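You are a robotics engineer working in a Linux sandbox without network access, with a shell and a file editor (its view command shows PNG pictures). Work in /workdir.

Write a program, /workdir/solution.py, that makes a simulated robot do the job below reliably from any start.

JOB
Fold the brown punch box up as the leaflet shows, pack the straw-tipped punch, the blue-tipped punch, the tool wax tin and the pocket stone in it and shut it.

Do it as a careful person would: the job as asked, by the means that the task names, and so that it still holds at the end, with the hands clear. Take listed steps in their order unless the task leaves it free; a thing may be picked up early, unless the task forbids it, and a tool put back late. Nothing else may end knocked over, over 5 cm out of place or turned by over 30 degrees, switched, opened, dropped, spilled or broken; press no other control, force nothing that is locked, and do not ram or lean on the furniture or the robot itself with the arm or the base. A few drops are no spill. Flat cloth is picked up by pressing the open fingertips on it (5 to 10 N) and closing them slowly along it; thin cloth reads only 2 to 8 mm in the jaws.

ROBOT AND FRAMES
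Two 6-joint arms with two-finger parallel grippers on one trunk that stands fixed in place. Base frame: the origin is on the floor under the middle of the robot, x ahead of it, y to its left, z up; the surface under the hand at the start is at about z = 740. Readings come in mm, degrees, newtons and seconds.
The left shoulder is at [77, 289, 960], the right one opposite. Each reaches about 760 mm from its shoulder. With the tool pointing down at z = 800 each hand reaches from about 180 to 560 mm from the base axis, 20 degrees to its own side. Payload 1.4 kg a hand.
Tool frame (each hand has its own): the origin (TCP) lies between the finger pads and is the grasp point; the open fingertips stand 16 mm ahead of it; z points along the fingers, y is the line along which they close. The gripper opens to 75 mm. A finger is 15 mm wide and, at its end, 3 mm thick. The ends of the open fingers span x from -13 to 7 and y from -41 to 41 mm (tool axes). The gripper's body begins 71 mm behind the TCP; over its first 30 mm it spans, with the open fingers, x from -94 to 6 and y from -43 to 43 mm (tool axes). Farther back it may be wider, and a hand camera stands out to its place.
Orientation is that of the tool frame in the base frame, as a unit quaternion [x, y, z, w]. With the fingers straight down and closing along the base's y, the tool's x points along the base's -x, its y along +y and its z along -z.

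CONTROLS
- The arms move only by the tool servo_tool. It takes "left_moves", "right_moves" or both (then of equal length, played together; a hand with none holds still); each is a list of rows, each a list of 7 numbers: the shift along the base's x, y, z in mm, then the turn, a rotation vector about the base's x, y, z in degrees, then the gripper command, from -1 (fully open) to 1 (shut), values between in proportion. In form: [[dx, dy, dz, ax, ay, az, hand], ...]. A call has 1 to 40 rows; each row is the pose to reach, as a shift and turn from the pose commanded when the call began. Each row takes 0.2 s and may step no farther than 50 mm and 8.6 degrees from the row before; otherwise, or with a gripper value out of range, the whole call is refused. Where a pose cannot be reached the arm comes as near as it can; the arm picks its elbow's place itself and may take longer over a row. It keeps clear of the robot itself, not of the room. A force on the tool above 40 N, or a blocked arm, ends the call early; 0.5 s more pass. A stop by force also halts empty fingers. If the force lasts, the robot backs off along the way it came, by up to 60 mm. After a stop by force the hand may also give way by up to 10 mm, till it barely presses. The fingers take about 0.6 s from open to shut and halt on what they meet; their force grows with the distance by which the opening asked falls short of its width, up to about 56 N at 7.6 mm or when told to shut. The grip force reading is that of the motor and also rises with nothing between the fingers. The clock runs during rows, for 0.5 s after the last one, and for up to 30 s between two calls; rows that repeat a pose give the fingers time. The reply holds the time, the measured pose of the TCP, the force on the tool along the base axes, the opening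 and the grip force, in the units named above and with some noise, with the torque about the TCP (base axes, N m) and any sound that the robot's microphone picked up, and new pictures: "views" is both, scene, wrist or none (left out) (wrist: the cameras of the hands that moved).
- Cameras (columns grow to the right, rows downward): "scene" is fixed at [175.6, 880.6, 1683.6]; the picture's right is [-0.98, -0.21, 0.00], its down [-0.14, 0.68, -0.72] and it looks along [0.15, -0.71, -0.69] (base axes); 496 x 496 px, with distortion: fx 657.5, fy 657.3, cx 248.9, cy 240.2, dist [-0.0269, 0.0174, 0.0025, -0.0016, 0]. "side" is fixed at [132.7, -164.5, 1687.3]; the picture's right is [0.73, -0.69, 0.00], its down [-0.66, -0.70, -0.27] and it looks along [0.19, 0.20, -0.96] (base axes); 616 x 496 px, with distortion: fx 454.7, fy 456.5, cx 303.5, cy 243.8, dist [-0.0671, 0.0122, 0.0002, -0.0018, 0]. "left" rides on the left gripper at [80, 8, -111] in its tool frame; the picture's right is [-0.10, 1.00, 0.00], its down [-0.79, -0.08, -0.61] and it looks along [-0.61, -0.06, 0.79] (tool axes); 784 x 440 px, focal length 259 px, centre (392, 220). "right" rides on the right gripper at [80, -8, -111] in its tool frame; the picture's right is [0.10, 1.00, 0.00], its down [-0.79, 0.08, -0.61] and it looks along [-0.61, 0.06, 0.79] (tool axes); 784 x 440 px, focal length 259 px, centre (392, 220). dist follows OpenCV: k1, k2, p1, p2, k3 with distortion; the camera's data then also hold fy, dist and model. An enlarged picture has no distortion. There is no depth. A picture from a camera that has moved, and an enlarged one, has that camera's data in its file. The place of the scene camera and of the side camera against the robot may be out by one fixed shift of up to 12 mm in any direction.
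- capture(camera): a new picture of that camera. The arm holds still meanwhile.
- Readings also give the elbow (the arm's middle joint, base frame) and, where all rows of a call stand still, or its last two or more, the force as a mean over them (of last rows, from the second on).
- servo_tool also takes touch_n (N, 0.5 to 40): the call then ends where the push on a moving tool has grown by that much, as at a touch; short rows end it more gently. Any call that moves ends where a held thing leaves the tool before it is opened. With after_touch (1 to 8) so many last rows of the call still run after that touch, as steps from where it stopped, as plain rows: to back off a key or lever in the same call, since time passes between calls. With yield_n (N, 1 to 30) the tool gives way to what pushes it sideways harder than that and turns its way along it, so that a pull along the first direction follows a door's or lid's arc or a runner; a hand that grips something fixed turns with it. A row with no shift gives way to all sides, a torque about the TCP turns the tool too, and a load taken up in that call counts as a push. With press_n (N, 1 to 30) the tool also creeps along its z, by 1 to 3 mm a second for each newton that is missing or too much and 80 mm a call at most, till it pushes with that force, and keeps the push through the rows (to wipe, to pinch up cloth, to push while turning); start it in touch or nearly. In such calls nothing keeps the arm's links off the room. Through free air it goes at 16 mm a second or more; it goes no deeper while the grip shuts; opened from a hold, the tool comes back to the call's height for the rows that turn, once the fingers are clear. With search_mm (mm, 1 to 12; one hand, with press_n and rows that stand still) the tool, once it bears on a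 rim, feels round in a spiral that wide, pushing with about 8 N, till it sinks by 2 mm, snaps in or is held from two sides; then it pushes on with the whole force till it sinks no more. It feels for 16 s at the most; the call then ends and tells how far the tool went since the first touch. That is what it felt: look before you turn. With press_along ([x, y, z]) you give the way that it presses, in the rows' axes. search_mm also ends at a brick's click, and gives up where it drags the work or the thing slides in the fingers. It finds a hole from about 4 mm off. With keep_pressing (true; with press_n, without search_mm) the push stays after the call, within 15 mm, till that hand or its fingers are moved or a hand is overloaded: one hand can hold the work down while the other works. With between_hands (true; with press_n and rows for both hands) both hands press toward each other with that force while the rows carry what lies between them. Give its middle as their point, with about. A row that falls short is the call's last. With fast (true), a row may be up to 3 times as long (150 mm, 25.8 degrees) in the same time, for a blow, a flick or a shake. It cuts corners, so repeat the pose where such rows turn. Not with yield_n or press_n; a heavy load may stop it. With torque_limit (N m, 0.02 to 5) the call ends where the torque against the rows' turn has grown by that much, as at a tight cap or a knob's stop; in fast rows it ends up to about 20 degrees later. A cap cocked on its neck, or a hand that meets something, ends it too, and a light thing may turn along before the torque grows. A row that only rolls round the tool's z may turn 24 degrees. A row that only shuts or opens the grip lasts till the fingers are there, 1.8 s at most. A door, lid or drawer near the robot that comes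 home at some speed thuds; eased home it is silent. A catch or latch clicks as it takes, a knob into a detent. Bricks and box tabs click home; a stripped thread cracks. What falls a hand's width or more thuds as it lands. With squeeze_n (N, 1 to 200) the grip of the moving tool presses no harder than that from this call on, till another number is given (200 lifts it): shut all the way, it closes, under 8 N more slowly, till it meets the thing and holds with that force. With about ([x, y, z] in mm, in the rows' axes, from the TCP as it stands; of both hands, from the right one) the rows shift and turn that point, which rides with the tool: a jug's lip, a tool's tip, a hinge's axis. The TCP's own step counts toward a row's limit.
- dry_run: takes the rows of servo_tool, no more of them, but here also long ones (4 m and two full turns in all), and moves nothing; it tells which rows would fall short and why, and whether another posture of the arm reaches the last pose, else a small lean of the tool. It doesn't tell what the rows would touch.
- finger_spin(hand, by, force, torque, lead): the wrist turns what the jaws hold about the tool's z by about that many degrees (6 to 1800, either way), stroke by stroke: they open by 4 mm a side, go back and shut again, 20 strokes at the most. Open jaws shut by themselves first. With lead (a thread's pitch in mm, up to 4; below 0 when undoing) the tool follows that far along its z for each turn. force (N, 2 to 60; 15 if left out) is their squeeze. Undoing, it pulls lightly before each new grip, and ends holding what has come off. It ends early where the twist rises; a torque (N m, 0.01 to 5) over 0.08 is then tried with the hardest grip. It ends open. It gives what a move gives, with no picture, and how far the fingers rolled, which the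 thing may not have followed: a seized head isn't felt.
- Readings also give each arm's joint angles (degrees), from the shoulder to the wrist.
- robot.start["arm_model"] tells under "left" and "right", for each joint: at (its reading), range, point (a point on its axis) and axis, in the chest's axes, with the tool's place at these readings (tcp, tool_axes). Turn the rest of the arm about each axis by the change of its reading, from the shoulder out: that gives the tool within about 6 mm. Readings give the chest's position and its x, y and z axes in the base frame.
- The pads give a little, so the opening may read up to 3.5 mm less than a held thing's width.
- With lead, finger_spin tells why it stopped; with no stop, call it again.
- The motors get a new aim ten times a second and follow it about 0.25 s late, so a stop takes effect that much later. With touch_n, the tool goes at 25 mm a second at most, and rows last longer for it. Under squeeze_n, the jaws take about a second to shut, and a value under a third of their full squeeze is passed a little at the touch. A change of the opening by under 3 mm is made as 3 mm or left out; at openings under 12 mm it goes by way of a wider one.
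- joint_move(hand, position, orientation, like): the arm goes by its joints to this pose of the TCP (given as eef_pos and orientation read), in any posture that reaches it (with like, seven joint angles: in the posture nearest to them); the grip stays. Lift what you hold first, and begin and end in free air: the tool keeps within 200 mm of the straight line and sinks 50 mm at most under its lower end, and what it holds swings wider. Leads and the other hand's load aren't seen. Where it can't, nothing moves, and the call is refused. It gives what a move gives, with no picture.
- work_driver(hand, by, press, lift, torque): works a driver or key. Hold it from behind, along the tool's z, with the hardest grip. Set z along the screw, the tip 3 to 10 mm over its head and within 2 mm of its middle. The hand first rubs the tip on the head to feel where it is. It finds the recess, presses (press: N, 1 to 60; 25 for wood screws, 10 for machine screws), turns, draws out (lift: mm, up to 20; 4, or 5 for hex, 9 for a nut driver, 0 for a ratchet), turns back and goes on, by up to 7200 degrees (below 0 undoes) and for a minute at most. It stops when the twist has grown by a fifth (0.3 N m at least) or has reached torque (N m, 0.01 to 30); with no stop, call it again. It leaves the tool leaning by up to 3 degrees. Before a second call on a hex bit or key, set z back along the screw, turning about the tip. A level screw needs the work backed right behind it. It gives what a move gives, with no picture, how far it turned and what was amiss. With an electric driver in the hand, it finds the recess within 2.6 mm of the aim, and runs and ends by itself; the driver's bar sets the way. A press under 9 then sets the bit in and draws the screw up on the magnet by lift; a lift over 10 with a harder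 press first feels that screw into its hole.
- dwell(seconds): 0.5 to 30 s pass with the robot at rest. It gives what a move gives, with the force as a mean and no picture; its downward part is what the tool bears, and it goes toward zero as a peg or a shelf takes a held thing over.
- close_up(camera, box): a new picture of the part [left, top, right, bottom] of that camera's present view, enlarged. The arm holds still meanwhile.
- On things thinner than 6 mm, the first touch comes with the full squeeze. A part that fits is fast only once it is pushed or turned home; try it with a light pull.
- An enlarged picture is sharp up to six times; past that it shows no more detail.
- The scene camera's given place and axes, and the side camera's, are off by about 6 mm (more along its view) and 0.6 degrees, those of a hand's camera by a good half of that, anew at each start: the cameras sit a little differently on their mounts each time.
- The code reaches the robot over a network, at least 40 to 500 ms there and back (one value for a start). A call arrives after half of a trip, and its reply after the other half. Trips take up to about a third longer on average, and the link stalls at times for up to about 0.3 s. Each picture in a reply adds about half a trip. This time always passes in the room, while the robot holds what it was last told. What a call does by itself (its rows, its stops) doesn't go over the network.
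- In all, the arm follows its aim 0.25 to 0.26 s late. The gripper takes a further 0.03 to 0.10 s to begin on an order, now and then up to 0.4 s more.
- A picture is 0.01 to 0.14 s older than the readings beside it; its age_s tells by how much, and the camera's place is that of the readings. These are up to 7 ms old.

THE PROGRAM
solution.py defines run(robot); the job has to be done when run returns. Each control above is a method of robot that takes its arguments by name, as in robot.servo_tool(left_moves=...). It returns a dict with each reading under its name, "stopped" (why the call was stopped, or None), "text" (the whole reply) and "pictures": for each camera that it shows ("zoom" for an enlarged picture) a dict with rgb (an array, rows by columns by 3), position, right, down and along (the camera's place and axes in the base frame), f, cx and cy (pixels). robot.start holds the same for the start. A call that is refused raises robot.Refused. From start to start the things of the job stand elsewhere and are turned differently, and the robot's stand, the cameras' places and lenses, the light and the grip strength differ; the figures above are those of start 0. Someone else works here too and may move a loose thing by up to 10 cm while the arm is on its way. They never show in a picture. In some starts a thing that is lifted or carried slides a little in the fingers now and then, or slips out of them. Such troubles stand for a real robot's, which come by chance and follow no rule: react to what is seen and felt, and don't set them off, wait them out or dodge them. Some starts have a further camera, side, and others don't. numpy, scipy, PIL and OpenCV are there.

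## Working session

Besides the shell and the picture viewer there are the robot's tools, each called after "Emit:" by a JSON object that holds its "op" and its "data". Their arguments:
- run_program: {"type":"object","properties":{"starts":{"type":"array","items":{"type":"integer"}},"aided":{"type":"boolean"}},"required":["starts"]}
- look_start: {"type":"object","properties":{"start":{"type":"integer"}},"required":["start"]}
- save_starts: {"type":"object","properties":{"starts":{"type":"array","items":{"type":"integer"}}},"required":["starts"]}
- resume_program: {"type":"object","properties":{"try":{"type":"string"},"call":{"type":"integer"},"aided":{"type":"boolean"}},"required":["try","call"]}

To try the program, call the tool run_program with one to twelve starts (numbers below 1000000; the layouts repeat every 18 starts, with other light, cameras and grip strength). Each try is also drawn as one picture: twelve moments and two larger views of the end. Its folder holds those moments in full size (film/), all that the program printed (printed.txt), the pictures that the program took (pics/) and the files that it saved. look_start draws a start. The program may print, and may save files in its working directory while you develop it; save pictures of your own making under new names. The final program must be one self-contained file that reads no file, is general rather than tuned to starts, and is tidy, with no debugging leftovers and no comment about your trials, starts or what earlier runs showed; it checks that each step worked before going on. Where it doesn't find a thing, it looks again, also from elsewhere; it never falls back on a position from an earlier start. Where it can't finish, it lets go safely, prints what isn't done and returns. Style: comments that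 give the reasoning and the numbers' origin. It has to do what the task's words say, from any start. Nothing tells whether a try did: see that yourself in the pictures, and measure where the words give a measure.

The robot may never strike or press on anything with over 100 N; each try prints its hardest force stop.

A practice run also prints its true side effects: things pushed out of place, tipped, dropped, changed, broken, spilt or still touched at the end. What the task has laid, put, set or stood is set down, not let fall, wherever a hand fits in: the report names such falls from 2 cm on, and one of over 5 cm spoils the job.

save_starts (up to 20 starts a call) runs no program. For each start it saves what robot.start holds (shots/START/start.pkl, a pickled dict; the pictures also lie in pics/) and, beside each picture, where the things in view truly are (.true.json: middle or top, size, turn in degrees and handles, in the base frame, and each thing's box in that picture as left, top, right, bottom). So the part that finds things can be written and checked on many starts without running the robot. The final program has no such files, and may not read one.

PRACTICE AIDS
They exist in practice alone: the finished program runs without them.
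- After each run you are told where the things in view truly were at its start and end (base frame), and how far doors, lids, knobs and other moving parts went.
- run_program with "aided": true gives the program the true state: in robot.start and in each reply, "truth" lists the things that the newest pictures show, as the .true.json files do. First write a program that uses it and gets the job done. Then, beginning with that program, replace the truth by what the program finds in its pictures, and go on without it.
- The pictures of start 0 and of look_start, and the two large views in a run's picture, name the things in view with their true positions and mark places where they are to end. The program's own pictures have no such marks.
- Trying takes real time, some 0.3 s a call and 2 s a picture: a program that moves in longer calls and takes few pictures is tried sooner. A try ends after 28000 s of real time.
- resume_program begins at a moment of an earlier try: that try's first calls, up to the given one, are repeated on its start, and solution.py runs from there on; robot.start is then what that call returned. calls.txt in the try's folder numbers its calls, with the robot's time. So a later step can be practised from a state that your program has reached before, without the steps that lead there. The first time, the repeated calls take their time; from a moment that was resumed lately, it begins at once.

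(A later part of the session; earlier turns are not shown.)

```bash
cd /workdir; cat src/c_view.py src/d_rig.py; cat solution.py
```

```text
from b_box import *
# ----------------------------------------------------------------------------------------------
# Seeing. Colours are log ratios, which do not depend on brightness. In every camera the card is
# about 0.055 redder (log R/G) than the table, and grey things are about 0.3 less warm (log R/B).
# ----------------------------------------------------------------------------------------------
CARD_HUE = 0.055


def log_colours(rgb, blur):
    logs = np.log(cv2.GaussianBlur(rgb.astype(np.float32), (0, 0), blur) + 4)
    return logs[..., 0] - logs[..., 1], logs[..., 0] - logs[..., 2], logs.mean(2)


def disc(radius):
    return cv2.getStructuringElement(cv2.MORPH_ELLIPSE, (2 * radius + 1,) * 2)


def lookup(image, px, outside=0.0):
    """The image's values at pixel positions of any shape (..., 2)."""
    flat = (px.reshape(-1, 2) - 0.5).astype(np.float32)
    padded = np.resize(flat, (len(flat) // 1000 + 1, 1000, 2))
    values = cv2.remap(image, padded, None, cv2.INTER_LINEAR, borderValue=outside)
    return values.ravel()[:len(flat)].reshape(px.shape[:-1])


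class View:
    """A picture with its camera's place and its colour maps, which count from the table's colour."""

    def __init__(self, picture, table=None):
        self.rgb = picture["rgb"]
        self.place = picture["position"] - TABLE_TOP
        self.axes = np.array([picture[k] for k in ("right", "down", "along")]).T
        self.focal = np.array([picture["f"], picture.get("fy", picture["f"])])
        self.middle = np.array([picture["cx"], picture["cy"]])
        self.distortion = picture.get("dist")
        colours = log_colours(self.rgb, 1.3)
        self.table = self.table_colour(colours) if table is None else table
        self.red, self.warm = colours[0] - self.table[0], colours[1] - self.table[1]
        self.light = log_colours(self.rgb, 0.6)[2]
        self.shade = colours[2] - np.percentile(colours[2], 85)
        # Card in deep shadow turns redder, so what is dark without being red is not card.
        foreign = (self.warm < -0.17) | (self.red > 0.38) | ((self.shade < -1) & (self.red < CARD_HUE))
        foreign = cv2.morphologyEx(foreign.astype(np.uint8), cv2.MORPH_OPEN, disc(2))
        self.clear = 1 - cv2.dilate(foreign, disc(2)).astype(np.float32)

    def table_colour(self, colours):
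        """Most of the work area is table or card, both bright and warm; the table is the less red."""
        area = np.array([(x, y, 0.0) for x in range(270, 600, 6) for y in range(-360, 300, 6)])
        red, warm, light = (lookup(c, self.project(area), np.nan) for c in colours)
        bright = light > np.nanpercentile(light, 80) - 0.5
        wood = bright & (warm > np.percentile(warm[bright], 70) - 0.17)
        return np.percentile(red[wood], 30), np.percentile(warm[wood], 30)

    def project(self, points):
        local = (points - self.place) @ self.axes
        depth = np.maximum(local[..., 2], 1.0)
        x, y = local[..., 0] / depth, local[..., 1] / depth
        if self.distortion is not None:
            k1, k2, p1, p2, _ = self.distortion
            r2 = np.minimum(x * x + y * y, 1.0)
            gain = 1 + k1 * r2 + k2 * r2 * r2
            x, y = (x * gain + 2 * p1 * x * y + p2 * (r2 + 2 * x * x),
                    y * gain + 2 * p2 * x * y + p1 * (r2 + 2 * y * y))
        return np.stack([x, y], -1) * self.focal + self.middle

    def nudge(self, change, pivot):
        """Moves the camera: three shifts, then three turns about `pivot`."""
        R = turn(change[3:])
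        self.place = pivot + R @ (self.place - pivot) + change[:3]
        self.axes = R @ self.axes


def card_hits(frames, eye, points):
    """For each panel and point: how far beyond the point the line of sight meets the panel
    (below 0 where the panel hides the point), and NaN where it misses it."""
    R, t = frames
    start = np.einsum("kji,kj->ki", R, eye - t)[:, None]
    ray = (points - eye) @ R
    reach = -start[..., 2] / np.where(abs(ray[..., 2]) < 1e-6, 1e-6, ray[..., 2])
    on_card = panel_under(start[..., :2] + reach[..., None] * ray[..., :2]) == np.arange(len(R))[:, None]
    return np.where(on_card & (reach > 0), (reach - 1) * np.linalg.norm(points - eye, axis=1), np.nan)


class Edges:
    """The edges of a box as a view should show them. Two things mark an edge: the step of hue
    where card ends against the table, and the dark band of flutes where a cut faces the camera."""

    def __init__(self, view, box, panels):
        self.view = view
        frames = box.frames()
        chosen = np.isin(EDGE_PANEL, [NAMES.index(name) for name in panels])
        panel = EDGE_PANEL[chosen]
        R = frames[0][panel]
        place = np.einsum("nij,nj->ni", R, EDGE_PLACE[chosen]) + frames[1][panel]
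        out = np.einsum("nij,nj->ni", R, EDGE_OUT[chosen])
        along = np.cross(R[:, :, 2], out)
        to_eye = unit(view.place - place)
        across = unit(np.cross(along, to_eye))
        across *= np.where((across * out).sum(1) < 0, -1, 1)[:, None]
        px = view.project(place)
        sideways = view.project(place + across) - px
        tangent = unit(view.project(place + along) - px)
        normal = tangent[:, ::-1] * [-1, 1]
        scale = (sideways * normal).sum(1)
        normal, scale = normal * np.sign(scale)[:, None], abs(scale)
        width = np.where(EDGE_CUT[chosen], abs((R[:, :, 2] * across).sum(1)), 1) * CARD * scale
        hits = card_hits(frames, view.place, place)
        hits[panel, np.arange(len(panel))] = np.nan
        seen = ~(hits < -3).any(0) & (abs((along * to_eye).sum(1)) < 0.95)
        seen &= ((px > 3) & (px < np.array(view.light.shape[::-1]) - 3)).all(1)
        beyond = place + across * ((width / 2 + 3.5) / np.maximum(scale, 1e-3))[:, None]
        rim = np.isnan(card_hits(frames, view.place, beyond)).all(0)
        rim &= abs((out * across).sum(1)) > 0.15
        band = EDGE_CUT[chosen] & ((out * to_eye).sum(1) > 0) & (width > 1.0)
        keep = seen & (rim | band)
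        self.panel, self.place, self.across = panel[keep], place[keep], across[keep]
        self.px, self.tangent, self.normal = px[keep], tangent[keep], normal[keep]
        self.width, self.rim, self.band = width[keep], rim[keep], band[keep]

    def evidence(self, offsets):
        """For each edge point and each offset across the edge (px): the strength of the edge
        there (1 is a clear one), and whether the picture is free of other things there."""
        def read(image, across, lengths=(-3, -1.5, 0, 1.5, 3)):
            px = self.px[:, None] + (offsets + across[:, None])[..., None] * self.normal[:, None]
            return np.mean([lookup(image, px + s * self.tangent[:, None]) for s in lengths], 0)

        view, half = self.view, self.width / 2
        free = np.minimum(read(view.clear, half + 2.5, (0,)), read(view.clear, -half - 2.5, (0,))) > 0.5
        hue = (read(view.red, half - 2) - read(view.red, half + 2)) / (0.8 * CARD_HUE)
        inside = (read(view.light, half * 0.4) + read(view.light, -half * 0.4)) / 2
        sides = read(view.light, half + 1.2), read(view.light, -half - 1.2)
        dark = (0.7 * np.minimum(*sides) + 0.3 * np.maximum(*sides) - inside) / 0.2
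        strength = np.where(self.band[:, None], dark + 0.3 * np.clip(hue, -1, 1) * self.rim[:, None], hue)
        return strength * free, free

    def support(self):
        """For each edge point: 1 where the picture bears it out, -1 where not, 0 where hidden."""
        strength, free = self.evidence(np.arange(-1.5, 1.6, 0.75))
        return np.clip(2.5 * strength.max(1) - 1.4, -1, 1) * free[:, 2]


def search_box(view, box, panels, reach, spacing, yaws):
    """The best place within `reach` on a grid: card hue just inside the outline, table outside."""
    edges = Edges(view, box, panels)
    if not any(box.angles.values()):
        rim = EDGE_CUT & (panel_under((EDGE_PLACE + 8 * EDGE_OUT)[:, :2]) < 0)
        place, across = EDGE_PLACE[rim], EDGE_OUT[rim]
    else:
        R = turn(UP * box.yaw)
        place, across = (edges.place[edges.rim] - box.centre) @ R, edges.across[edges.rim] @ R
    every = max(1, len(place) // 110)
    pairs = place[::every] + np.array([-1, 1])[:, None, None] * across[::every] * max(3, spacing * 0.8)
    hue = np.where(view.clear > 0.5, np.clip(view.red / CARD_HUE, 0, 1), np.nan).astype(np.float32)
    steps = np.arange(-reach, reach + 0.1, spacing)
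    centres = box.centre + np.array([(x, y, 0) for x in steps for y in steps])
    best = (-np.inf, box)
    for yaw in box.yaw + np.asarray(yaws):
        px = view.project(centres[:, None, None] + pairs @ turn(UP * yaw).T)
        values = lookup(hue, px, np.nan)
        scores = np.nan_to_num(values[:, 0] - values[:, 1] - 0.2).sum(1)
        if scores.max() > best[0]:
            best = (scores.max(), Box(centres[scores.argmax()], wrap(yaw), box.angles))
    return best[1]


def fit_box(view, box, panels, camera_play, box_play, angle_play, radii=(9, 6, 4, 3, 2, 2)):
    """Draws the model's edges onto the picture's, by moving the camera, the box and the creases,
    each held back by its play (one standard deviation). Returns the box and the information
    matrix of the camera's place."""
    plays = np.r_[np.repeat(camera_play, 3), box_play[0], box_play, [angle_play.get(n, 0) for n in NAMES[1:]]]
    prior = np.diag(1 / np.maximum(plays, 1e-3) ** 2)
    total, pivot, information = np.zeros(len(plays)), box.centre, np.zeros((6, 6))
    for radius in radii:
        edges = Edges(view, box, panels)
        if len(edges.px) < 10:
            break
        offsets = np.arange(-radius, radius + 0.1, 0.5)
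        strength, _ = edges.evidence(offsets)
        ranked = np.tanh(strength / 1.5) * (1 - 0.25 * (offsets / radius) ** 2)
        peak, rows = ranked.argmax(1), np.arange(len(strength))
        inner = np.clip(peak, 1, len(offsets) - 2)
        a, b, c = (strength[rows, inner + i] for i in (-1, 0, 1))
        miss = offsets[inner] + 0.5 * np.clip(0.5 * (a - c) / np.minimum(a - 2 * b + c, -1e-6), -1, 1)
        trust = np.clip(2 * b - 0.8, 0, 1) * (peak == inner) * np.where(edges.band, 1, 0.6)
        pull = np.stack([((view.project(edges.place + e * 0.1) - edges.px) * edges.normal).sum(1) * 10
                         for e in np.eye(3)], 1)

        def twist(about):
            return np.radians(np.cross(edges.place - about, pull))

        columns = [-pull, -twist(pivot), pull[:, :2], twist(box.centre)[:, 2:]]
        for k, name in enumerate(NAMES[1:], 1):
            crease, into = box.crease(name)
            axis = np.cross(into, box.inward(PANELS[name][0]))
            columns.append((twist(crease) @ axis * CARRIES[edges.panel, k])[:, None])
        J = np.hstack(columns)
        step = np.zeros(len(plays))
        for scale in np.geomspace(radius, max(0.8, radius / 4), 6):
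            # Neighbouring points share their errors, hence the low weight for each.
            weight = trust / (1 + ((miss - J @ step) / scale) ** 2) ** 2 / (1.5 * scale ** 2)
            normal = J.T @ (J * weight[:, None])
            step = np.linalg.solve(normal + prior, J.T @ (weight * miss) - prior @ total)
        total += step
        information = normal[:6, :6]
        view.nudge(step[:6], pivot)
        angles = {n: box.angles[n] + (d if n in angle_play else 0) for n, d in zip(NAMES[1:], step[9:])}
        box = Box(box.centre + vec(*step[6:8]), wrap(box.yaw + step[8]), {**box.angles, **angles})
    return box, information


def agreement(view, box, panels=NAMES):
    """How many edge points the picture bears out, and their share of those in sight."""
    support = Edges(view, box, panels).support()
    return (support > 0).sum(), (support > 0).sum() / max(1, (support != 0).sum())


from c_view import *
# ----------------------------------------------------------------------------------------------
# The arms. Their joints are soft springs, so a wanted force is asked for by aiming past the
# contact, and the lag that friction causes is added to each joint's aim in advance.
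# ----------------------------------------------------------------------------------------------
TIP = vec(0.5, 0, 16)                                    # the fingertips' middle, tool frame
JOINTS = [0, 1, 3, 4, 5, 6]                              # the third of the seven listed is rigid
STIFFNESS = np.array([80, 80, 80, 10, 10, 10.0])         # N m a radian, from pressing on the table
FRICTION = np.array([0.13, 0.31, 0.2, 0.32, 0.23, 0.2])  # degrees of lag, from moves in free air
FULL_OPENING = 75.0


class Aim:
    """A waypoint: fingertip, tool axes, opening and the force to exert. None keeps a value."""

    def __init__(self, tip=None, axes=None, opening=None, force=None):
        self.tip, self.axes, self.opening, self.force = tip, axes, opening, force

    def after(self, earlier):
        return Aim(*(old if new is None else new for new, old in zip(vars(self).values(), vars(earlier).values())))


class Arm:
    def __init__(self, hand, start):
        model = start["arm_model"][hand]
        chest = np.array(start["chest position"]) - TABLE_TOP
        self.hand = hand
        self.zero = np.array(model["at"])[JOINTS]
        self.limits = np.array(model["range"])[JOINTS].T
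        self.points = np.array(model["point"])[JOINTS] + chest
        self.axes = unit(np.array(model["axis"])[JOINTS])
        self.tcp = np.array(model["tcp"]) + chest
        self.tool = Rotation.from_matrix(np.array(model["tool_axes"]).T).as_matrix()
        self.errors = np.zeros(16)
        self.sliding = np.zeros(6)
        self.read(start)
        camera = View(start["pictures"][hand])
        tcp, R = self.chain(self.joints)[:2]
        self.mount = R.T @ (camera.place - tcp), R.T @ camera.axes
        self.anchor()

    def chain(self, q):
        """TCP, tool axes, Jacobian (mm and radians a radian) and joint places at these angles."""
        R, t, axes, points = np.eye(3), ZERO, [], []
        for axis, point, angle in zip(self.axes, self.points, q - self.zero):
            axes.append(R @ axis)
            points.append(R @ point + t)
            step = turn(axis * angle)
            t, R = t + R @ (point - step @ point), R @ step
        tcp, axes, points = R @ self.tcp + t, np.array(axes), np.array(points)
        return tcp, R @ self.tool, np.vstack([np.cross(axes, tcp - points).T, axes.T]), points

    def solve(self, tcp, R, q):
        """Joint angles near q for this pose, and whether they reach it."""
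        weights = np.repeat([1.0, 200.0], 3)
        for _ in range(40):
            here, axes, J, _ = self.chain(q)
            miss = np.r_[tcp - here, np.radians(turn_of(R @ axes.T))] * weights
            if abs(miss).max() < 0.05:
                break
            J = J * weights[:, None]
            step = np.linalg.solve(J.T @ J + 30 * np.eye(6), J.T @ miss)
            q = q + np.degrees(step) * min(1, 0.5 / abs(step).max())
        return q, np.linalg.norm(miss) < 1

    def weight_torques(self, q):
        """N m at each joint from the arm's own weight, with rough masses for its links."""
        tcp, R, J, p = self.chain(q)
        masses = [(1, (p[1] + p[2]) / 2, 1.5), (2, (p[2] + p[3]) / 2, 1.0), (3, p[4], 0.5), (4, p[5], 0.4),
                  (5, tcp + R @ vec(-42, 0, -95), 0.6)]
        moments = [sum((c - p[i]) * kg for link, c, kg in masses if link >= i) for i in range(6)]
        return (np.cross(moments, -9.81e-3 * UP) * J[3:].T).sum(1)

    def misreading(self, q, errors=None):
        """True minus read joint angles: six offsets, and four joints' give under the arm's weight."""
        errors = self.errors if errors is None else errors
        return errors[:6] + np.r_[0, errors[6:10], 0] * self.weight_torques(q)

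    def camera(self, q, errors=None):
        """The hand camera's true place and axes. The last six errors are those of its mount."""
        errors = self.errors if errors is None else errors
        tcp, R = self.chain(q + self.misreading(q, errors))[:2]
        return tcp + R @ (self.mount[0] + errors[10:13]), R @ turn(errors[13:]) @ self.mount[1]

    def read(self, reply):
        R = Rotation.from_quat(reply[self.hand + "_orientation"]).as_matrix()
        seed = np.array(reply[self.hand + "_joint angles"])[JOINTS]
        self.joints = self.solve(np.array(reply[self.hand + "_eef_pos"]) - TABLE_TOP, R, seed)[0]
        self.opening = reply[self.hand + "_opening"]

    @property
    def pose(self):
        tcp, R = self.chain(self.joints + self.misreading(self.joints))[:2]
        return tcp + R @ TIP, R

    @property
    def tip(self):
        return self.pose[0]

    def anchor(self, opening=None):
        """Counts further moves from where the arm now rests, which cancels sag and drift."""
        self.planned = self.joints + self.misreading(self.joints)
        self.commanded = self.joints + FRICTION * self.sliding
        self.aim = Aim(*self.pose, self.opening if opening is None else opening, ZERO)

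    def azimuth(self, p):
        """The heading of p from the arm's upright first axis. The wrist rolls 118 to each side of it."""
        return heading(p - self.points[0])

    def posture(self, tip, R, seed):
        """True joint angles for a fingertip pose, or None. Where the arm is too short or its
        wrist near its stop, the hand leans toward the shoulder as little as will do."""
        for _ in range(30):
            q, reached = self.solve(tip - R @ TIP, R, seed)
            read = q - self.misreading(q)
            if reached and read[3] < 84.5:
                return q if ((self.limits[0] + 2 < read) & (read < self.limits[1] - 2)).all() else None
            lean = max(0.3, (read[3] - 84.3) * 0.4) if reached else 3
            R = turn(np.cross(bearing(self.azimuth(tip)), UP) * lean) @ R
        return None

    def command(self, q, force):
        """The joint angles to ask for so that the arm comes to q and pushes with this force."""
        _, R, J, _ = self.chain(q)
        torques = J.T @ np.r_[force, np.cross(R @ TIP, force)] / 1000
        return q - self.misreading(q) + np.degrees(torques / STIFFNESS)


class Rig:
    """Both arms and the cameras."""

    def __init__(self, robot):
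        self.robot = robot
        self.arms = {hand: Arm(hand, robot.start) for hand in HANDS}
        self.table_colours = {name: View(p).table for name, p in robot.start["pictures"].items()}
        self.clicks = 0

    def call(self, control, **arguments):
        try:
            reply = getattr(self.robot, control)(**arguments)
        except self.robot.Refused as refusal:
            raise Trouble(f"{control} was refused: {refusal}") from None
        if "left_eef_pos" in reply:
            for arm in self.arms.values():
                arm.read(reply)
        self.clicks += sum(line.count("click") for line in reply["text"].splitlines() if line.startswith("heard"))
        if reply["stopped"] or "out of reach" in reply["text"]:
            # After a stop the robot counts from where both hands have got to.
            for arm in self.arms.values():
                arm.sliding = np.zeros(6)
                arm.anchor(arm.aim.opening)
            raise Trouble(reply["stopped"] or "a pose was out of reach")
        return reply

    def plan(self, paths, pace):
        """Rows of (joint command, opening) for each hand, and the state that they end in."""
        rows = {hand: [] for hand in paths}
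        state = {hand: (self.arms[hand].aim, self.arms[hand].planned, self.arms[hand].sliding) for hand in paths}
        for i in range(max(map(len, paths.values()))):
            legs = {hand: (state[hand][0], path[min(i, len(path) - 1)].after(state[hand][0]))
                    for hand, path in paths.items()}
            count = int(np.ceil(max(max(np.linalg.norm(b.tip - a.tip) / pace,
                                        np.linalg.norm(turn_of(b.axes @ a.axes.T)) / 7,
                                        np.linalg.norm(b.force - a.force) / 2.5,
                                        abs(b.opening - a.opening) / 25, 1) for a, b in legs.values())))
            for hand, (a, b) in legs.items():
                arm, (_, q, sliding) = self.arms[hand], state[hand]
                for s in np.arange(1, count + 1) / count:
                    R = turn(turn_of(b.axes @ a.axes.T) * s) @ a.axes
                    previous, q = q, arm.posture(a.tip + (b.tip - a.tip) * s, R, q)
                    if q is None:
                        raise Trouble(f"the {hand} hand cannot reach {b.tip.round()}")
                    sliding = np.clip(sliding + (q - previous) / 0.15, -1, 1)
                    command = arm.command(q, a.force + (b.force - a.force) * s) + FRICTION * sliding
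                    rows[hand].append(np.r_[command, a.opening + (b.opening - a.opening) * s])
                state[hand] = b, q, sliding
        return rows, state

    def move(self, paths, pace=30, hold=1):
        """Moves the hands together through their waypoints, at `pace` mm a row."""
        rows, state = self.plan(paths, pace)
        table = np.array([[np.r_[self.arms[hand].commanded, self.arms[hand].aim.opening]] + rows[hand]
                          for hand in paths]).swapaxes(0, 1)
        steps = []
        for before, row in zip(table, table[1:]):
            # A row may step 50 mm and 8.6 degrees; longer ones are split.
            poses = [(self.arms[hand].chain(a[:6]), self.arms[hand].chain(b[:6])) for hand, a, b in zip(paths, before, row)]
            size = max(max(np.linalg.norm(b[0] - a[0]) / 45, np.linalg.norm(turn_of(b[1] @ a[1].T)) / 8) for a, b in poses)
            steps += list(np.linspace(before, row, int(size) + 2)[1:])
        steps += [steps[-1]] * hold
        for first in range(0, len(steps), 40):
            moves = {}
            for k, hand in enumerate(paths):
                arm, part = self.arms[hand], [step[k] for step in steps[first:first + 40]]
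                origin, axes = arm.chain(arm.commanded)[:2]
                moves[hand + "_moves"] = [
                    np.r_[tcp - origin, turn_of(R @ axes.T), np.clip(1 - 2 * row[6] / FULL_OPENING, -1, 1)].tolist()
                    for row in part for tcp, R in [arm.chain(row[:6])[:2]]]
                arm.commanded, arm.aim.opening = part[-1][:6], part[-1][6]
            self.call("servo_tool", **moves)
        for hand in paths:
            self.arms[hand].aim, self.arms[hand].planned, self.arms[hand].sliding = state[hand]

    def go(self, hand, *path, **options):
        self.move({hand: path}, **options)

    def settle(self, *hands):
        """In free air: closes the gap between where the fingertips are and where they should be."""
        wanted = {hand: self.arms[hand].aim for hand in hands}
        for attempt in range(3):
            for hand in hands:
                self.arms[hand].anchor(wanted[hand].opening)
            if attempt == 2 or all(np.linalg.norm(wanted[h].tip - self.arms[h].tip) < 1.5 for h in hands):
                break
            self.move({hand: [wanted[hand]] for hand in hands})

    def jaws(self, hand, opening, squeeze=200, rows=4):
        """Works the fingers alone: on card, closing them during a move can pass for a slip."""
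        self.arms[hand].aim.opening = opening
        row = [0.0] * 6 + [1 - 2 * opening / FULL_OPENING]
        self.call("servo_tool", **{hand + "_moves": [row] * rows}, squeeze_n=squeeze)
        return self.arms[hand].opening

    def view(self, camera, picture=None):
        picture = picture or self.call("capture", camera=camera)["pictures"][camera]
        view = View(picture, self.table_colours[camera])
        if camera in HANDS:
            view.place, view.axes = self.arms[camera].camera(self.arms[camera].joints)
        return view


import sys; sys.path.insert(0,'/workdir/src')
from d_rig import *
import pickle
def run(robot):
    rig=Rig(robot); log=[]; rng=np.random.default_rng(0)
    T={t['name']:t for t in robot.start['truth']}; c=np.array(T['brown punch box']['centre'])*[1,1,0]; sh=(c-vec(380,0))*.5
    P=[(330,130,110,0,0),(420,20,90,0,35),(340,220,70,0,50),(400,30,110,-70,15),(360,230,110,55,10),(330,-10,120,-30,10),(450,230,80,-20,10),(380,130,70,0,52),
       (300,140,70,-50,25),(450,-30,80,-40,30),(400,250,130,0,30),(380,-20,70,0,0),(330,240,70,30,0),(440,130,100,30,25)]
    order=[0,2,1,4,3,6,5,7,8,10,9,12,11,13]
    for i,j in zip(range(14),order):
        paths={}
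        for h,k,s in (('left',i,1),('right',j,-1)):
            x,y,z,yaw,lean=P[k]; p=vec(x,y*s,z)+sh; p[0]=max(p[0],310); paths[h]=[Aim(p,attitude(yaw*s,lean,Y*s))]
        try: rig.move(paths,hold=2)
        except Trouble as e: print(i,e); continue
        for h in HANDS:
            r=rig.call('capture',camera=h); log.append((h,rig.arms[h].joints,r['pictures'][h],r['truth'],rig.arms[h].sliding))
    pickle.dump((robot.start,log),open('cal.pkl','wb'))
```

```bash
cd /workdir; cat dev/lib2.py dev/st2.py
```

```text
import sys,os; sys.path.insert(0,'/workdir/dev')
import numpy as np, pickle
from kin import *
from util import proj
np.set_printoptions(suppress=True,linewidth=200,precision=1)
def Rx(a): return rv([np.radians(a),0,0])
def Ry(a): return rv([0,np.radians(a),0])
def Rz(a): return rv([0,0,np.radians(a)])
def turn(ax,a): return rv(np.asarray(ax,float)*np.radians(a))
DOWN=np.diag([-1.,1,-1]); TIP=np.array([.5,0,16.]); HS=('left','right'); OTHER={'left':'right','right':'left'}
X,Y,UP=np.eye(3); Z=np.zeros(3); TABLE=740.
FR=np.array([.13,.31,.2,.32,.23,.2]); SHORT=1; KP=np.array([80,80,80,10,10,10.])
def att(yaw=0,lean=0,toward=Y):
    """hand leaning by lean degrees toward a level direction"""
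    return turn(np.cross(UP,toward),lean)@Rz(yaw)@DOWN
def arc(out,a): return np.asarray(out)*np.cos(np.radians(a))+UP*np.sin(np.radians(a))
def az(d): return np.degrees(np.arctan2(d[1],d[0]))
def dirn(a): return np.array([np.cos(np.radians(a)),np.sin(np.radians(a)),0])
def wrap(a,p=360): return (a+p/2)%p-p/2
HINGE={'left side':('',(0,76.5),(0,1)),'right side':('',(0,-76.5),(0,-1)),
 'left front ear':('left side',(-60.5,99),(-1,0)),'right front ear':('right side',(-60.5,-99),(-1,0)),
 'left back ear':('left side',(61,99),(1,0)),'right back ear':('right side',(61,-99),(1,0)),
 'front wall':('',(-64,0),(-1,0)),'wall top':('front wall',(-109.1,0),(-1,0)),'inner wall':('wall top',(-115.8,0),(-1,0)),
 'back wall':('',(64.3,0),(1,0)),'lid':('back wall',(109.4,0),(1,0)),'lid flap':('lid',(227.9,0),(1,0)),
 'left lid wing':('lid',(170,71.8),(0,1)),'right lid wing':('lid',(170,-71.8),(0,-1))}
class Box:
    def __init__(s): s.c=np.array([0,0,TABLE+1.5]); s.yaw=0; s.a={k:0. for k in HINGE}; s.tilt=0
    def frame(s,n,**over):
        if n=='': return Rz(s.yaw),s.c
        par,p,d=HINGE[n]; R,t=s.frame(par,**over); p=np.r_[p,0.]; r=turn(np.cross(np.r_[d,0.],UP),over.get(n.replace(' ','_'),s.a[n]))
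        return R@r,t+R@(p-r@p)
    def at(s,n,u,v,w=0,**over):
        R,t=s.frame(n,**over); return R@[u,v,w]+t
    def hinge(s,n):
        par,p,d=HINGE[n]; R,t=s.frame(par); return R@np.r_[p,0]+t,R@np.r_[d,0]
    def __str__(s): return f"box {s.c[:2]} yaw {s.yaw:.0f} tilt {s.tilt} "+' '.join(f"{''.join(w[0] for w in k.split())}={v:.0f}" for k,v in s.a.items() if abs(v)>.6 and not(SHORT and ("front" in k or "side" in k or k in("wall top","inner wall"))))
class Bot:
    def __init__(s,robot):
        s.fr={h:np.zeros(6) for h in HS}; s.r=robot; s.last=robot.start; import glob; num=lambda f:np.array(os.path.basename(f)[:-4].split('_'),float); f=min(glob.glob('/workdir/dev/state/*.pkl'),key=lambda f:np.abs(num(f)-num(s.key())).sum())
        if s.last['time_s']>0: s.__dict__.update(pickle.load(open(f,'rb'))); s.read(s.last); return
        am=robot.start['arm_model']; s.n=0; s.cams={k:dict(v) for k,v in robot.start['pictures'].items()}
        for v in s.cams.values(): v['shape']=v.pop('rgb').shape
        s.K={h:Kin(am[h],np.array([0,0,960.])) for h in HS}
        s.dq={'left':np.array([-0.83,1.83,-1.77,2.5,0.14,2.05]),'right':np.array([0.66,-1.27,2.24,-3.37,0.88,-1.52])}
        s.off={'left':np.array([0,3,3.5]),'right':np.zeros(3)}
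        s.qc={h:s.q(h) for h in HS}; s.qd=dict(s.qc); s.F={h:Z for h in HS}; s.grip={h:75. for h in HS}
        s.box=Box(); s.items={}; s.read(s.last)
    def key(s): return '/workdir/dev/state/%.1f_%.1f_%.1f.pkl'%(s.last['time_s'],s.last['left_eef_pos'][0],s.last['right_eef_pos'][0])
    def mark(s,tag):
        s.call('dwell',seconds=.5); pickle.dump({k:v for k,v in s.__dict__.items() if k not in('r','last')},open(s.key(),'wb')); print('MARK',tag,'call',s.n)
    def read(s,r):
        for t in r.get('truth',[]):
            n=t['name'].replace('brown punch box','').strip()
            if n=='': s.box.c=np.r_[t['centre'][:2],TABLE+1.5]; s.box.yaw=wrap(t['yaw']+90); s.box.tilt=t['tilt']
            elif n in HINGE: s.box.a[n]=t['now']
            elif 'centre' in t: s.items[n]=t
    def q(s,h): return s.K[h].ik(np.array(s.last[h+'_eef_pos']),Rot.from_quat(s.last[h+'_orientation']).as_matrix(),np.array(s.last[h+'_joint angles'])[J6],False)[0]
    def tip(s,h,q=None):
        p,R=s.K[h].fk((s.q(h) if q is None else q)+s.dq[h]); return p+R@TIP+s.off[h],R
    def aim(s,h): return s.tip(h,s.qd[h])
    def call(s,name,**k):
        r=getattr(s.r,name)(**k); s.n+=1
        if 'left_eef_pos' in r: s.last=r
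        ex=[l for l in r['text'].split('\n') if l and not l.startswith(('left_','right_','chest','time','stop')) and 'joints allow' not in l and 'picture' not in l and '.png' not in l and l!='taken' and 'times;' not in l]
        if ex or r.get('stopped'): print('  !!',s.n,name,ex,r.get('stopped'))
        s.read(r); return r
    def force(s,h): return np.array(s.last[h+'_wrist_force'],float)
    def path(s,step=30,rstep=7,hold=1,opts={},**hands):
        """waypoint: (tip,R,opening,force exerted); None keeps"""
        hands={h:v for h,v in hands.items()}
        n=max(len(v) for v in hands.values())
        rows={h:[] for h in hands}; cur={h:(*s.aim(h),s.grip[h],s.F[h]) for h in hands}; q={h:s.qd[h] for h in hands}
        for i in range(n):
            tg={}
            for h,v in hands.items():
                w=list(v[min(i,len(v)-1)])+[None]*4
                tg[h]=tuple(cur[h][j] if w[j] is None else (np.array(w[j],float) if j in(0,3) else w[j]) for j in range(4))
            m=max(max(np.linalg.norm(tg[h][0]-cur[h][0])/step,np.degrees(np.linalg.norm(lg(tg[h][1]@cur[h][1].T)))/rstep,np.linalg.norm(tg[h][3]-cur[h][3])/2.5,abs(tg[h][2]-cur[h][2])/25) for h in hands)
            m=max(1,int(np.ceil(m-1e-3)))
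            for h in hands:
                v=lg(tg[h][1]@cur[h][1].T)
                for k in range(1,m+1):
                    R=rv(v*k/m)@cur[h][1]; pt=cur[h][0]+(tg[h][0]-cur[h][0])*k/m-s.off[h]
                    for it in range(30):
                        p=pt-R@TIP; qq,e=s.K[h].ik(p,R,q[h]+s.dq[h],False); qq=qq-s.dq[h]
                        if e<1 and qq[3]<84.5: break
                        rad=np.r_[(pt-s.K[h].pt[0])[:2],0]; R=turn(np.cross(rad,UP)/np.linalg.norm(rad),3 if e>=1 else max(.3,(qq[3]-84.3)*.4))@R
                    s.fr[h]=np.clip(s.fr[h]+(qq-q[h])/.15,-1,1); q[h]=qq
                    F=cur[h][3]+(tg[h][3]-cur[h][3])*k/m; J=s.K[h].fk(qq,True)[2]
                    qq=qq+np.degrees(J.T@np.r_[F,np.cross(R@TIP,F)]/1000/KP)+FR*s.fr[h]
                    lo,hi=s.K[h].rng.T
                    if e>1 or (qq<lo+1).any() or (qq>hi-1).any(): raise RuntimeError(f'unreachable {h} wp {i} {p} {qq} {e}')
                    rows[h].append((qq,cur[h][2]+(tg[h][2]-cur[h][2])*k/m))
            cur=tg
        for h in hands: s.qd[h]=q[h]; s.F[h]=cur[h][3]
        for h in hands: rows[h]+=[rows[h][-1]]*hold
        N=len(next(iter(rows.values())))
        for a in range(0,N,40):
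            k={}
            for h in hands:
                p0,R0=s.K[h].fk(s.qc[h]); ch=rows[h][a:a+40]; k[h+'_moves']=[]
                for qq,g in ch:
                    p,R=s.K[h].fk(qq); k[h+'_moves'].append([*map(float,p-p0),*map(float,np.degrees(lg(R@R0.T))),float(1-2*g/75)])
                s.qc[h]=ch[-1][0]; s.grip[h]=ch[-1][1]
            r=s.call('servo_tool',**k,**opts)
            ex=[l for l in r['text'].split('\n') if not l.startswith(('left_','right_','chest','time')) and 'joints allow' not in l and not l.startswith('stop')]
            if r['stopped'] or 'out of reach' in r['text']:
                for h in HS: s.qc[h]=s.qd[h]=s.q(h); s.F[h]=Z
                s.show('stop'); print(s.q('left'),s.q('right'),r['left_torque'],r['right_torque']); s.look()
                raise RuntimeError('STOP '+str(r['stopped']))
        return r
    def go(s,h,*w,**k): return s.path(**{h:list(w)},**k)
    def settle(s,h,n=2):
        want,R=s.aim(h)
        for i in range(n+1):
            s.qd[h]=s.q(h); s.qc[h]=s.qd[h]+FR*s.fr[h]; e=want-s.tip(h)[0]; print('   settle',h[0],e)
            if np.linalg.norm(e)<1.5 or i==n: break
            s.go(h,(want,R))
        return Z
    def over(s,h,p,R,g=None,z=130):
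        a=s.aim(h)[0]; z=TABLE+z
        s.go(h,(None,None,None,Z),(np.r_[a[:2],max(a[2],z)],),(np.r_[p[:2],max(p[2],z)],R,g),(p,))
    def show(s,tag='',hs=HS):
        print(s.n,tag,' | '.join(f"{h[0]} {s.tip(h)[0]-TABLE*UP} lag {s.aim(h)[0]-s.tip(h)[0]} F {s.force(h)} o {s.last[h+'_opening']}" for h in hs))
    def look(s,tag='',P=None,half=130,cam='scene'):
        p=s.cams[cam]; P=s.box.c+20*UP if P is None else np.array(P,float); c=proj(p,P); h=half*p['f']/np.linalg.norm(P-p['position'])
        H,W=p['shape'][:2]; hx=h*W/H; c=np.clip(c,[hx,h],[W-hx,H-h])
        s.call('close_up',camera=cam,box=[int(c[0]-hx),int(c[1]-h),int(c[0]+hx),int(c[1]+h)]); print('  T',s.n,tag,s.box)
    def cap(s,h,tag=''):
        s.call('capture',camera=h); print('  T',s.n,tag,s.box)
from lib2 import *
def P3(x,y,z=0): return np.array([x,y,TABLE+z])
def flat(p,z): return np.r_[p[:2],TABLE+z]
def carry(b,h,name,to,yaw_to=None):
    t=b.items[name]; c=np.array(t['centre'],float); yaw=wrap(t['yaw'],180) if 'tin' not in name else 0; w=t['size'][1]
    b.over(h,flat(c,45),att(yaw),w+24); e=b.settle(h)
    b.go(h,(flat(c,3)+e,),step=12); b.go(h,(None,None,0),hold=5,opts=dict(squeeze_n=20))
    b.go(h,(flat(c,35)+e,),(flat(to,35),att(yaw if yaw_to is None else yaw_to)),step=20); e=b.settle(h)
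    b.go(h,(flat(to,2)+e,),step=8); b.go(h,(None,None,w+20),hold=3,opts=dict(squeeze_n=200)); b.go(h,(flat(to,80),))
def drag(b,c,yaw):
    B=b.box; pts={'left':(0,90),'right':(0,-90)}
    R={h:att(0,25,Y*np.sign(pts[h][1])) for h in HS}
    for h in HS: b.over(h,B.at('',*pts[h],15),R[h],0)
    b.path(**{h:[(B.at('',*pts[h],1),),(None,None,None,-6*UP)] for h in HS},step=8)
    for it in range(3):
        d=np.r_[c-B.c[:2],0]; dy=wrap(yaw-B.yaw)
        if np.linalg.norm(d)<4 and abs(dy)<1.5: break
        a={h:b.aim(h)[0] for h in HS}
        b.path(**{h:[(B.c+d*k+Rz(dy*k)@(a[h]-B.c),) for k in(.33,.66,1)] for h in HS},step=10); b.cap('right','drag')
    b.path(**{h:[(b.tip(h)[0],None,None,-4*UP),(None,None,None,Z),(b.tip(h)[0]+30*UP,)] for h in HS},step=10); b.cap('right','dragged')
def pin(b,h,p,toward,lean=35,F=18,yaw=None):
    yaw=wrap(az(toward)-90,180) if yaw is None else yaw
    b.over(h,flat(p,55),att(yaw,lean,toward),0,z=100); b.go(h,(flat(p,12),),(flat(p,2),),(None,None,None,-F*UP),step=12)
def unpin(b,h):
    p=b.tip(h)[0]; b.go(h,(p,None,None,-6*UP),(None,None,None,Z),(p+70*UP,),step=15)
def pry(b,h,name,L,T,top=26,N=12):
    """friction lift of the free edge"""
    g=OTHER[h]; H,out=b.box.hinge(name); H=flat(H,0); yaw=wrap(az(out)-90,180); F0=b.F[g]
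    b.over(h,H+out*(L+12)+20*UP,att(yaw),0,z=70)
    b.path(**{h:[(H+out*(L+10)+UP,),(H+out*(L+10),None,None,-2*UP),(H+out*(L+3),),(None,None,None,-2*UP-N*out)],g:[(),(),(),(None,None,None,F0+out*N*.6)]},step=8)
    p0=b.tip(h)[0]
    def W(a,T): return (H+out*3+L*arc(out,a),None,None,-N*arc(out,a)+T*arc(out,a+90))
    b.go(h,W(0,0),W(4,T*.5),W(10,T*.9),step=max(2,L/25)); F=T; last=0; log=[]
    for i in range(12):
        p=b.tip(h)[0]; a=np.degrees(np.arcsin(np.clip((p[2]-p0[2]-1)/L,-1,1))); log.append(round(float(a),1))
        if a>top or (p0-p)@out>L*(1-np.cos(np.radians(a)))+15: break
        if i: F+=np.clip((3-(a-last))*T*.04,-.5,.6)
        last=a; b.go(h,W(a+4,F),step=max(1.5,L/30))
    b.call('dwell',seconds=2); b.cap(h,f'pry {log} F={F:.1f}')
    p=b.tip(h)[0]
    b.path(**{h:[(flat(H+out*(L+20),p[2]-TABLE+3),None,None,Z)],g:[(None,None,None,F0)]},step=12); b.cap(h,'pried')
def swing(b,h,H,out,a0,a1,r,F,lean,da=15,Fmax=13,step=6):
    yaw=wrap(az(out)-90,180); T=F
    for a in list(np.arange(a0,a1,da))+[a1,a1]:
        b.go(h,(H+r*arc(out,a)+4*arc(out,a-90),att(yaw,lean(a),out),None,F*arc(out,a+90)),step=step)
        p=b.tip(h)[0]-H; act=(np.degrees(np.arctan2(p[2],p@out))+60)%360-60+np.degrees(4/r)
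        F=float(np.clip(F+.2*r*np.radians(a-act),T*.6,Fmax))
    return F,act
def scoop(b,h,name,L,T):
    H,out=b.box.hinge(name); yaw=wrap(az(out)-90,180); G=flat(H,0)
    b.go(h,(G+out*(L+22)+25*UP,att(yaw,52,out),0),step=15)
    b.go(h,(G+out*(L+12),None,None,-2*UP),(G+out*(L-6),None,None,-2*UP-3*out),(None,None,None,-2*UP-8*out),step=8); b.show('under',[h])
    b.go(h,*[(G+(L-7)*arc(out,a),None,None,-R*arc(out,a)+t*T*arc(out,a+90)) for a,R,t in((12,7.5,.7),(25,4.5,1),(38,2,1))],step=max(4,L/11)); b.cap(h,'scooped')
def side(b,name,top=152):
    B=b.box; H,out=B.hinge(name); h='left' if out[1]>0 else 'right'; g=OTHER[h]
    pin(b,g,B.c-out*12,-out)
    for k in range(4):
        if B.a[name]<4: pry(b,h,name,44.5,5.5)
        if B.a[name]>=4:
            scoop(b,h,name,44.5,5)
            if B.a[name]>20: break
            b.over(h,flat(H+out*70,25),None,z=40); B.a[name]=0
    H,out=B.hinge(name); lean=lambda a:np.interp(a,[40,90,150],[52,35,15])
    print(swing(b,h,H,out,55,top,35,4.5,lean)); b.call('dwell',seconds=5); b.cap(h,'over')
    yaw=wrap(az(out)-90,180)
    b.go(h,*[(H+38*arc(out,a)+4*arc(out,a-90),att(yaw,lean(a),out),None,Z) for a in np.arange(top-5,55,-12)],step=10); b.cap(h,'rest')
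    b.go(h,(flat(H+out*50,90),)); unpin(b,g)
def ear(b,name,top=152):
    B=b.box; H,d=B.hinge(name); inw=-B.hinge(HINGE[name][0])[1]; h='left' if inw[1]<0 else 'right'; g=OTHER[h]
    d=np.r_[d[:2],0]; d/=np.linalg.norm(d); sg=np.sign(np.cross(d,inw)[2]); H=flat(H,24)
    phi0=wrap(az(d)+sg*90)-sg*90
    pin(b,g,B.c+inw*42-d*20,inw,38,12)
    J1=az(H-[60,300 if h=='left' else -300,0])
    def W(a,z=0,r=33):
        ph=phi0+sg*a; return (H+dirn(ph)*r+z*UP,att(np.clip(ph,J1-108,J1+108)))
    a=B.a[name]; p,R=W(a,45)
    b.over(h,p,att(0),40,z=90); b.go(h,(None,att(np.clip(phi0+sg*a,J1-108,J1+108)/2)),(None,R)); b.go(h,W(a),step=12); b.go(h,(None,None,0),hold=4,opts=dict(squeeze_n=25)); b.cap(h,'pinched')
    b.go(h,*[W(x) for x in np.linspace(a,top,16)],step=8); b.call('dwell',seconds=3); b.cap(h,'over'); b.show('',[h])
    b.go(h,*[W(x) for x in np.linspace(top,92,6)],step=8); b.go(h,(None,None,24),hold=3,opts=dict(squeeze_n=200)); b.go(h,W(92,60),step=15); b.cap(h,'rest')
    b.go(h,(flat(H-inw*40,130),att(0))); unpin(b,g)
```

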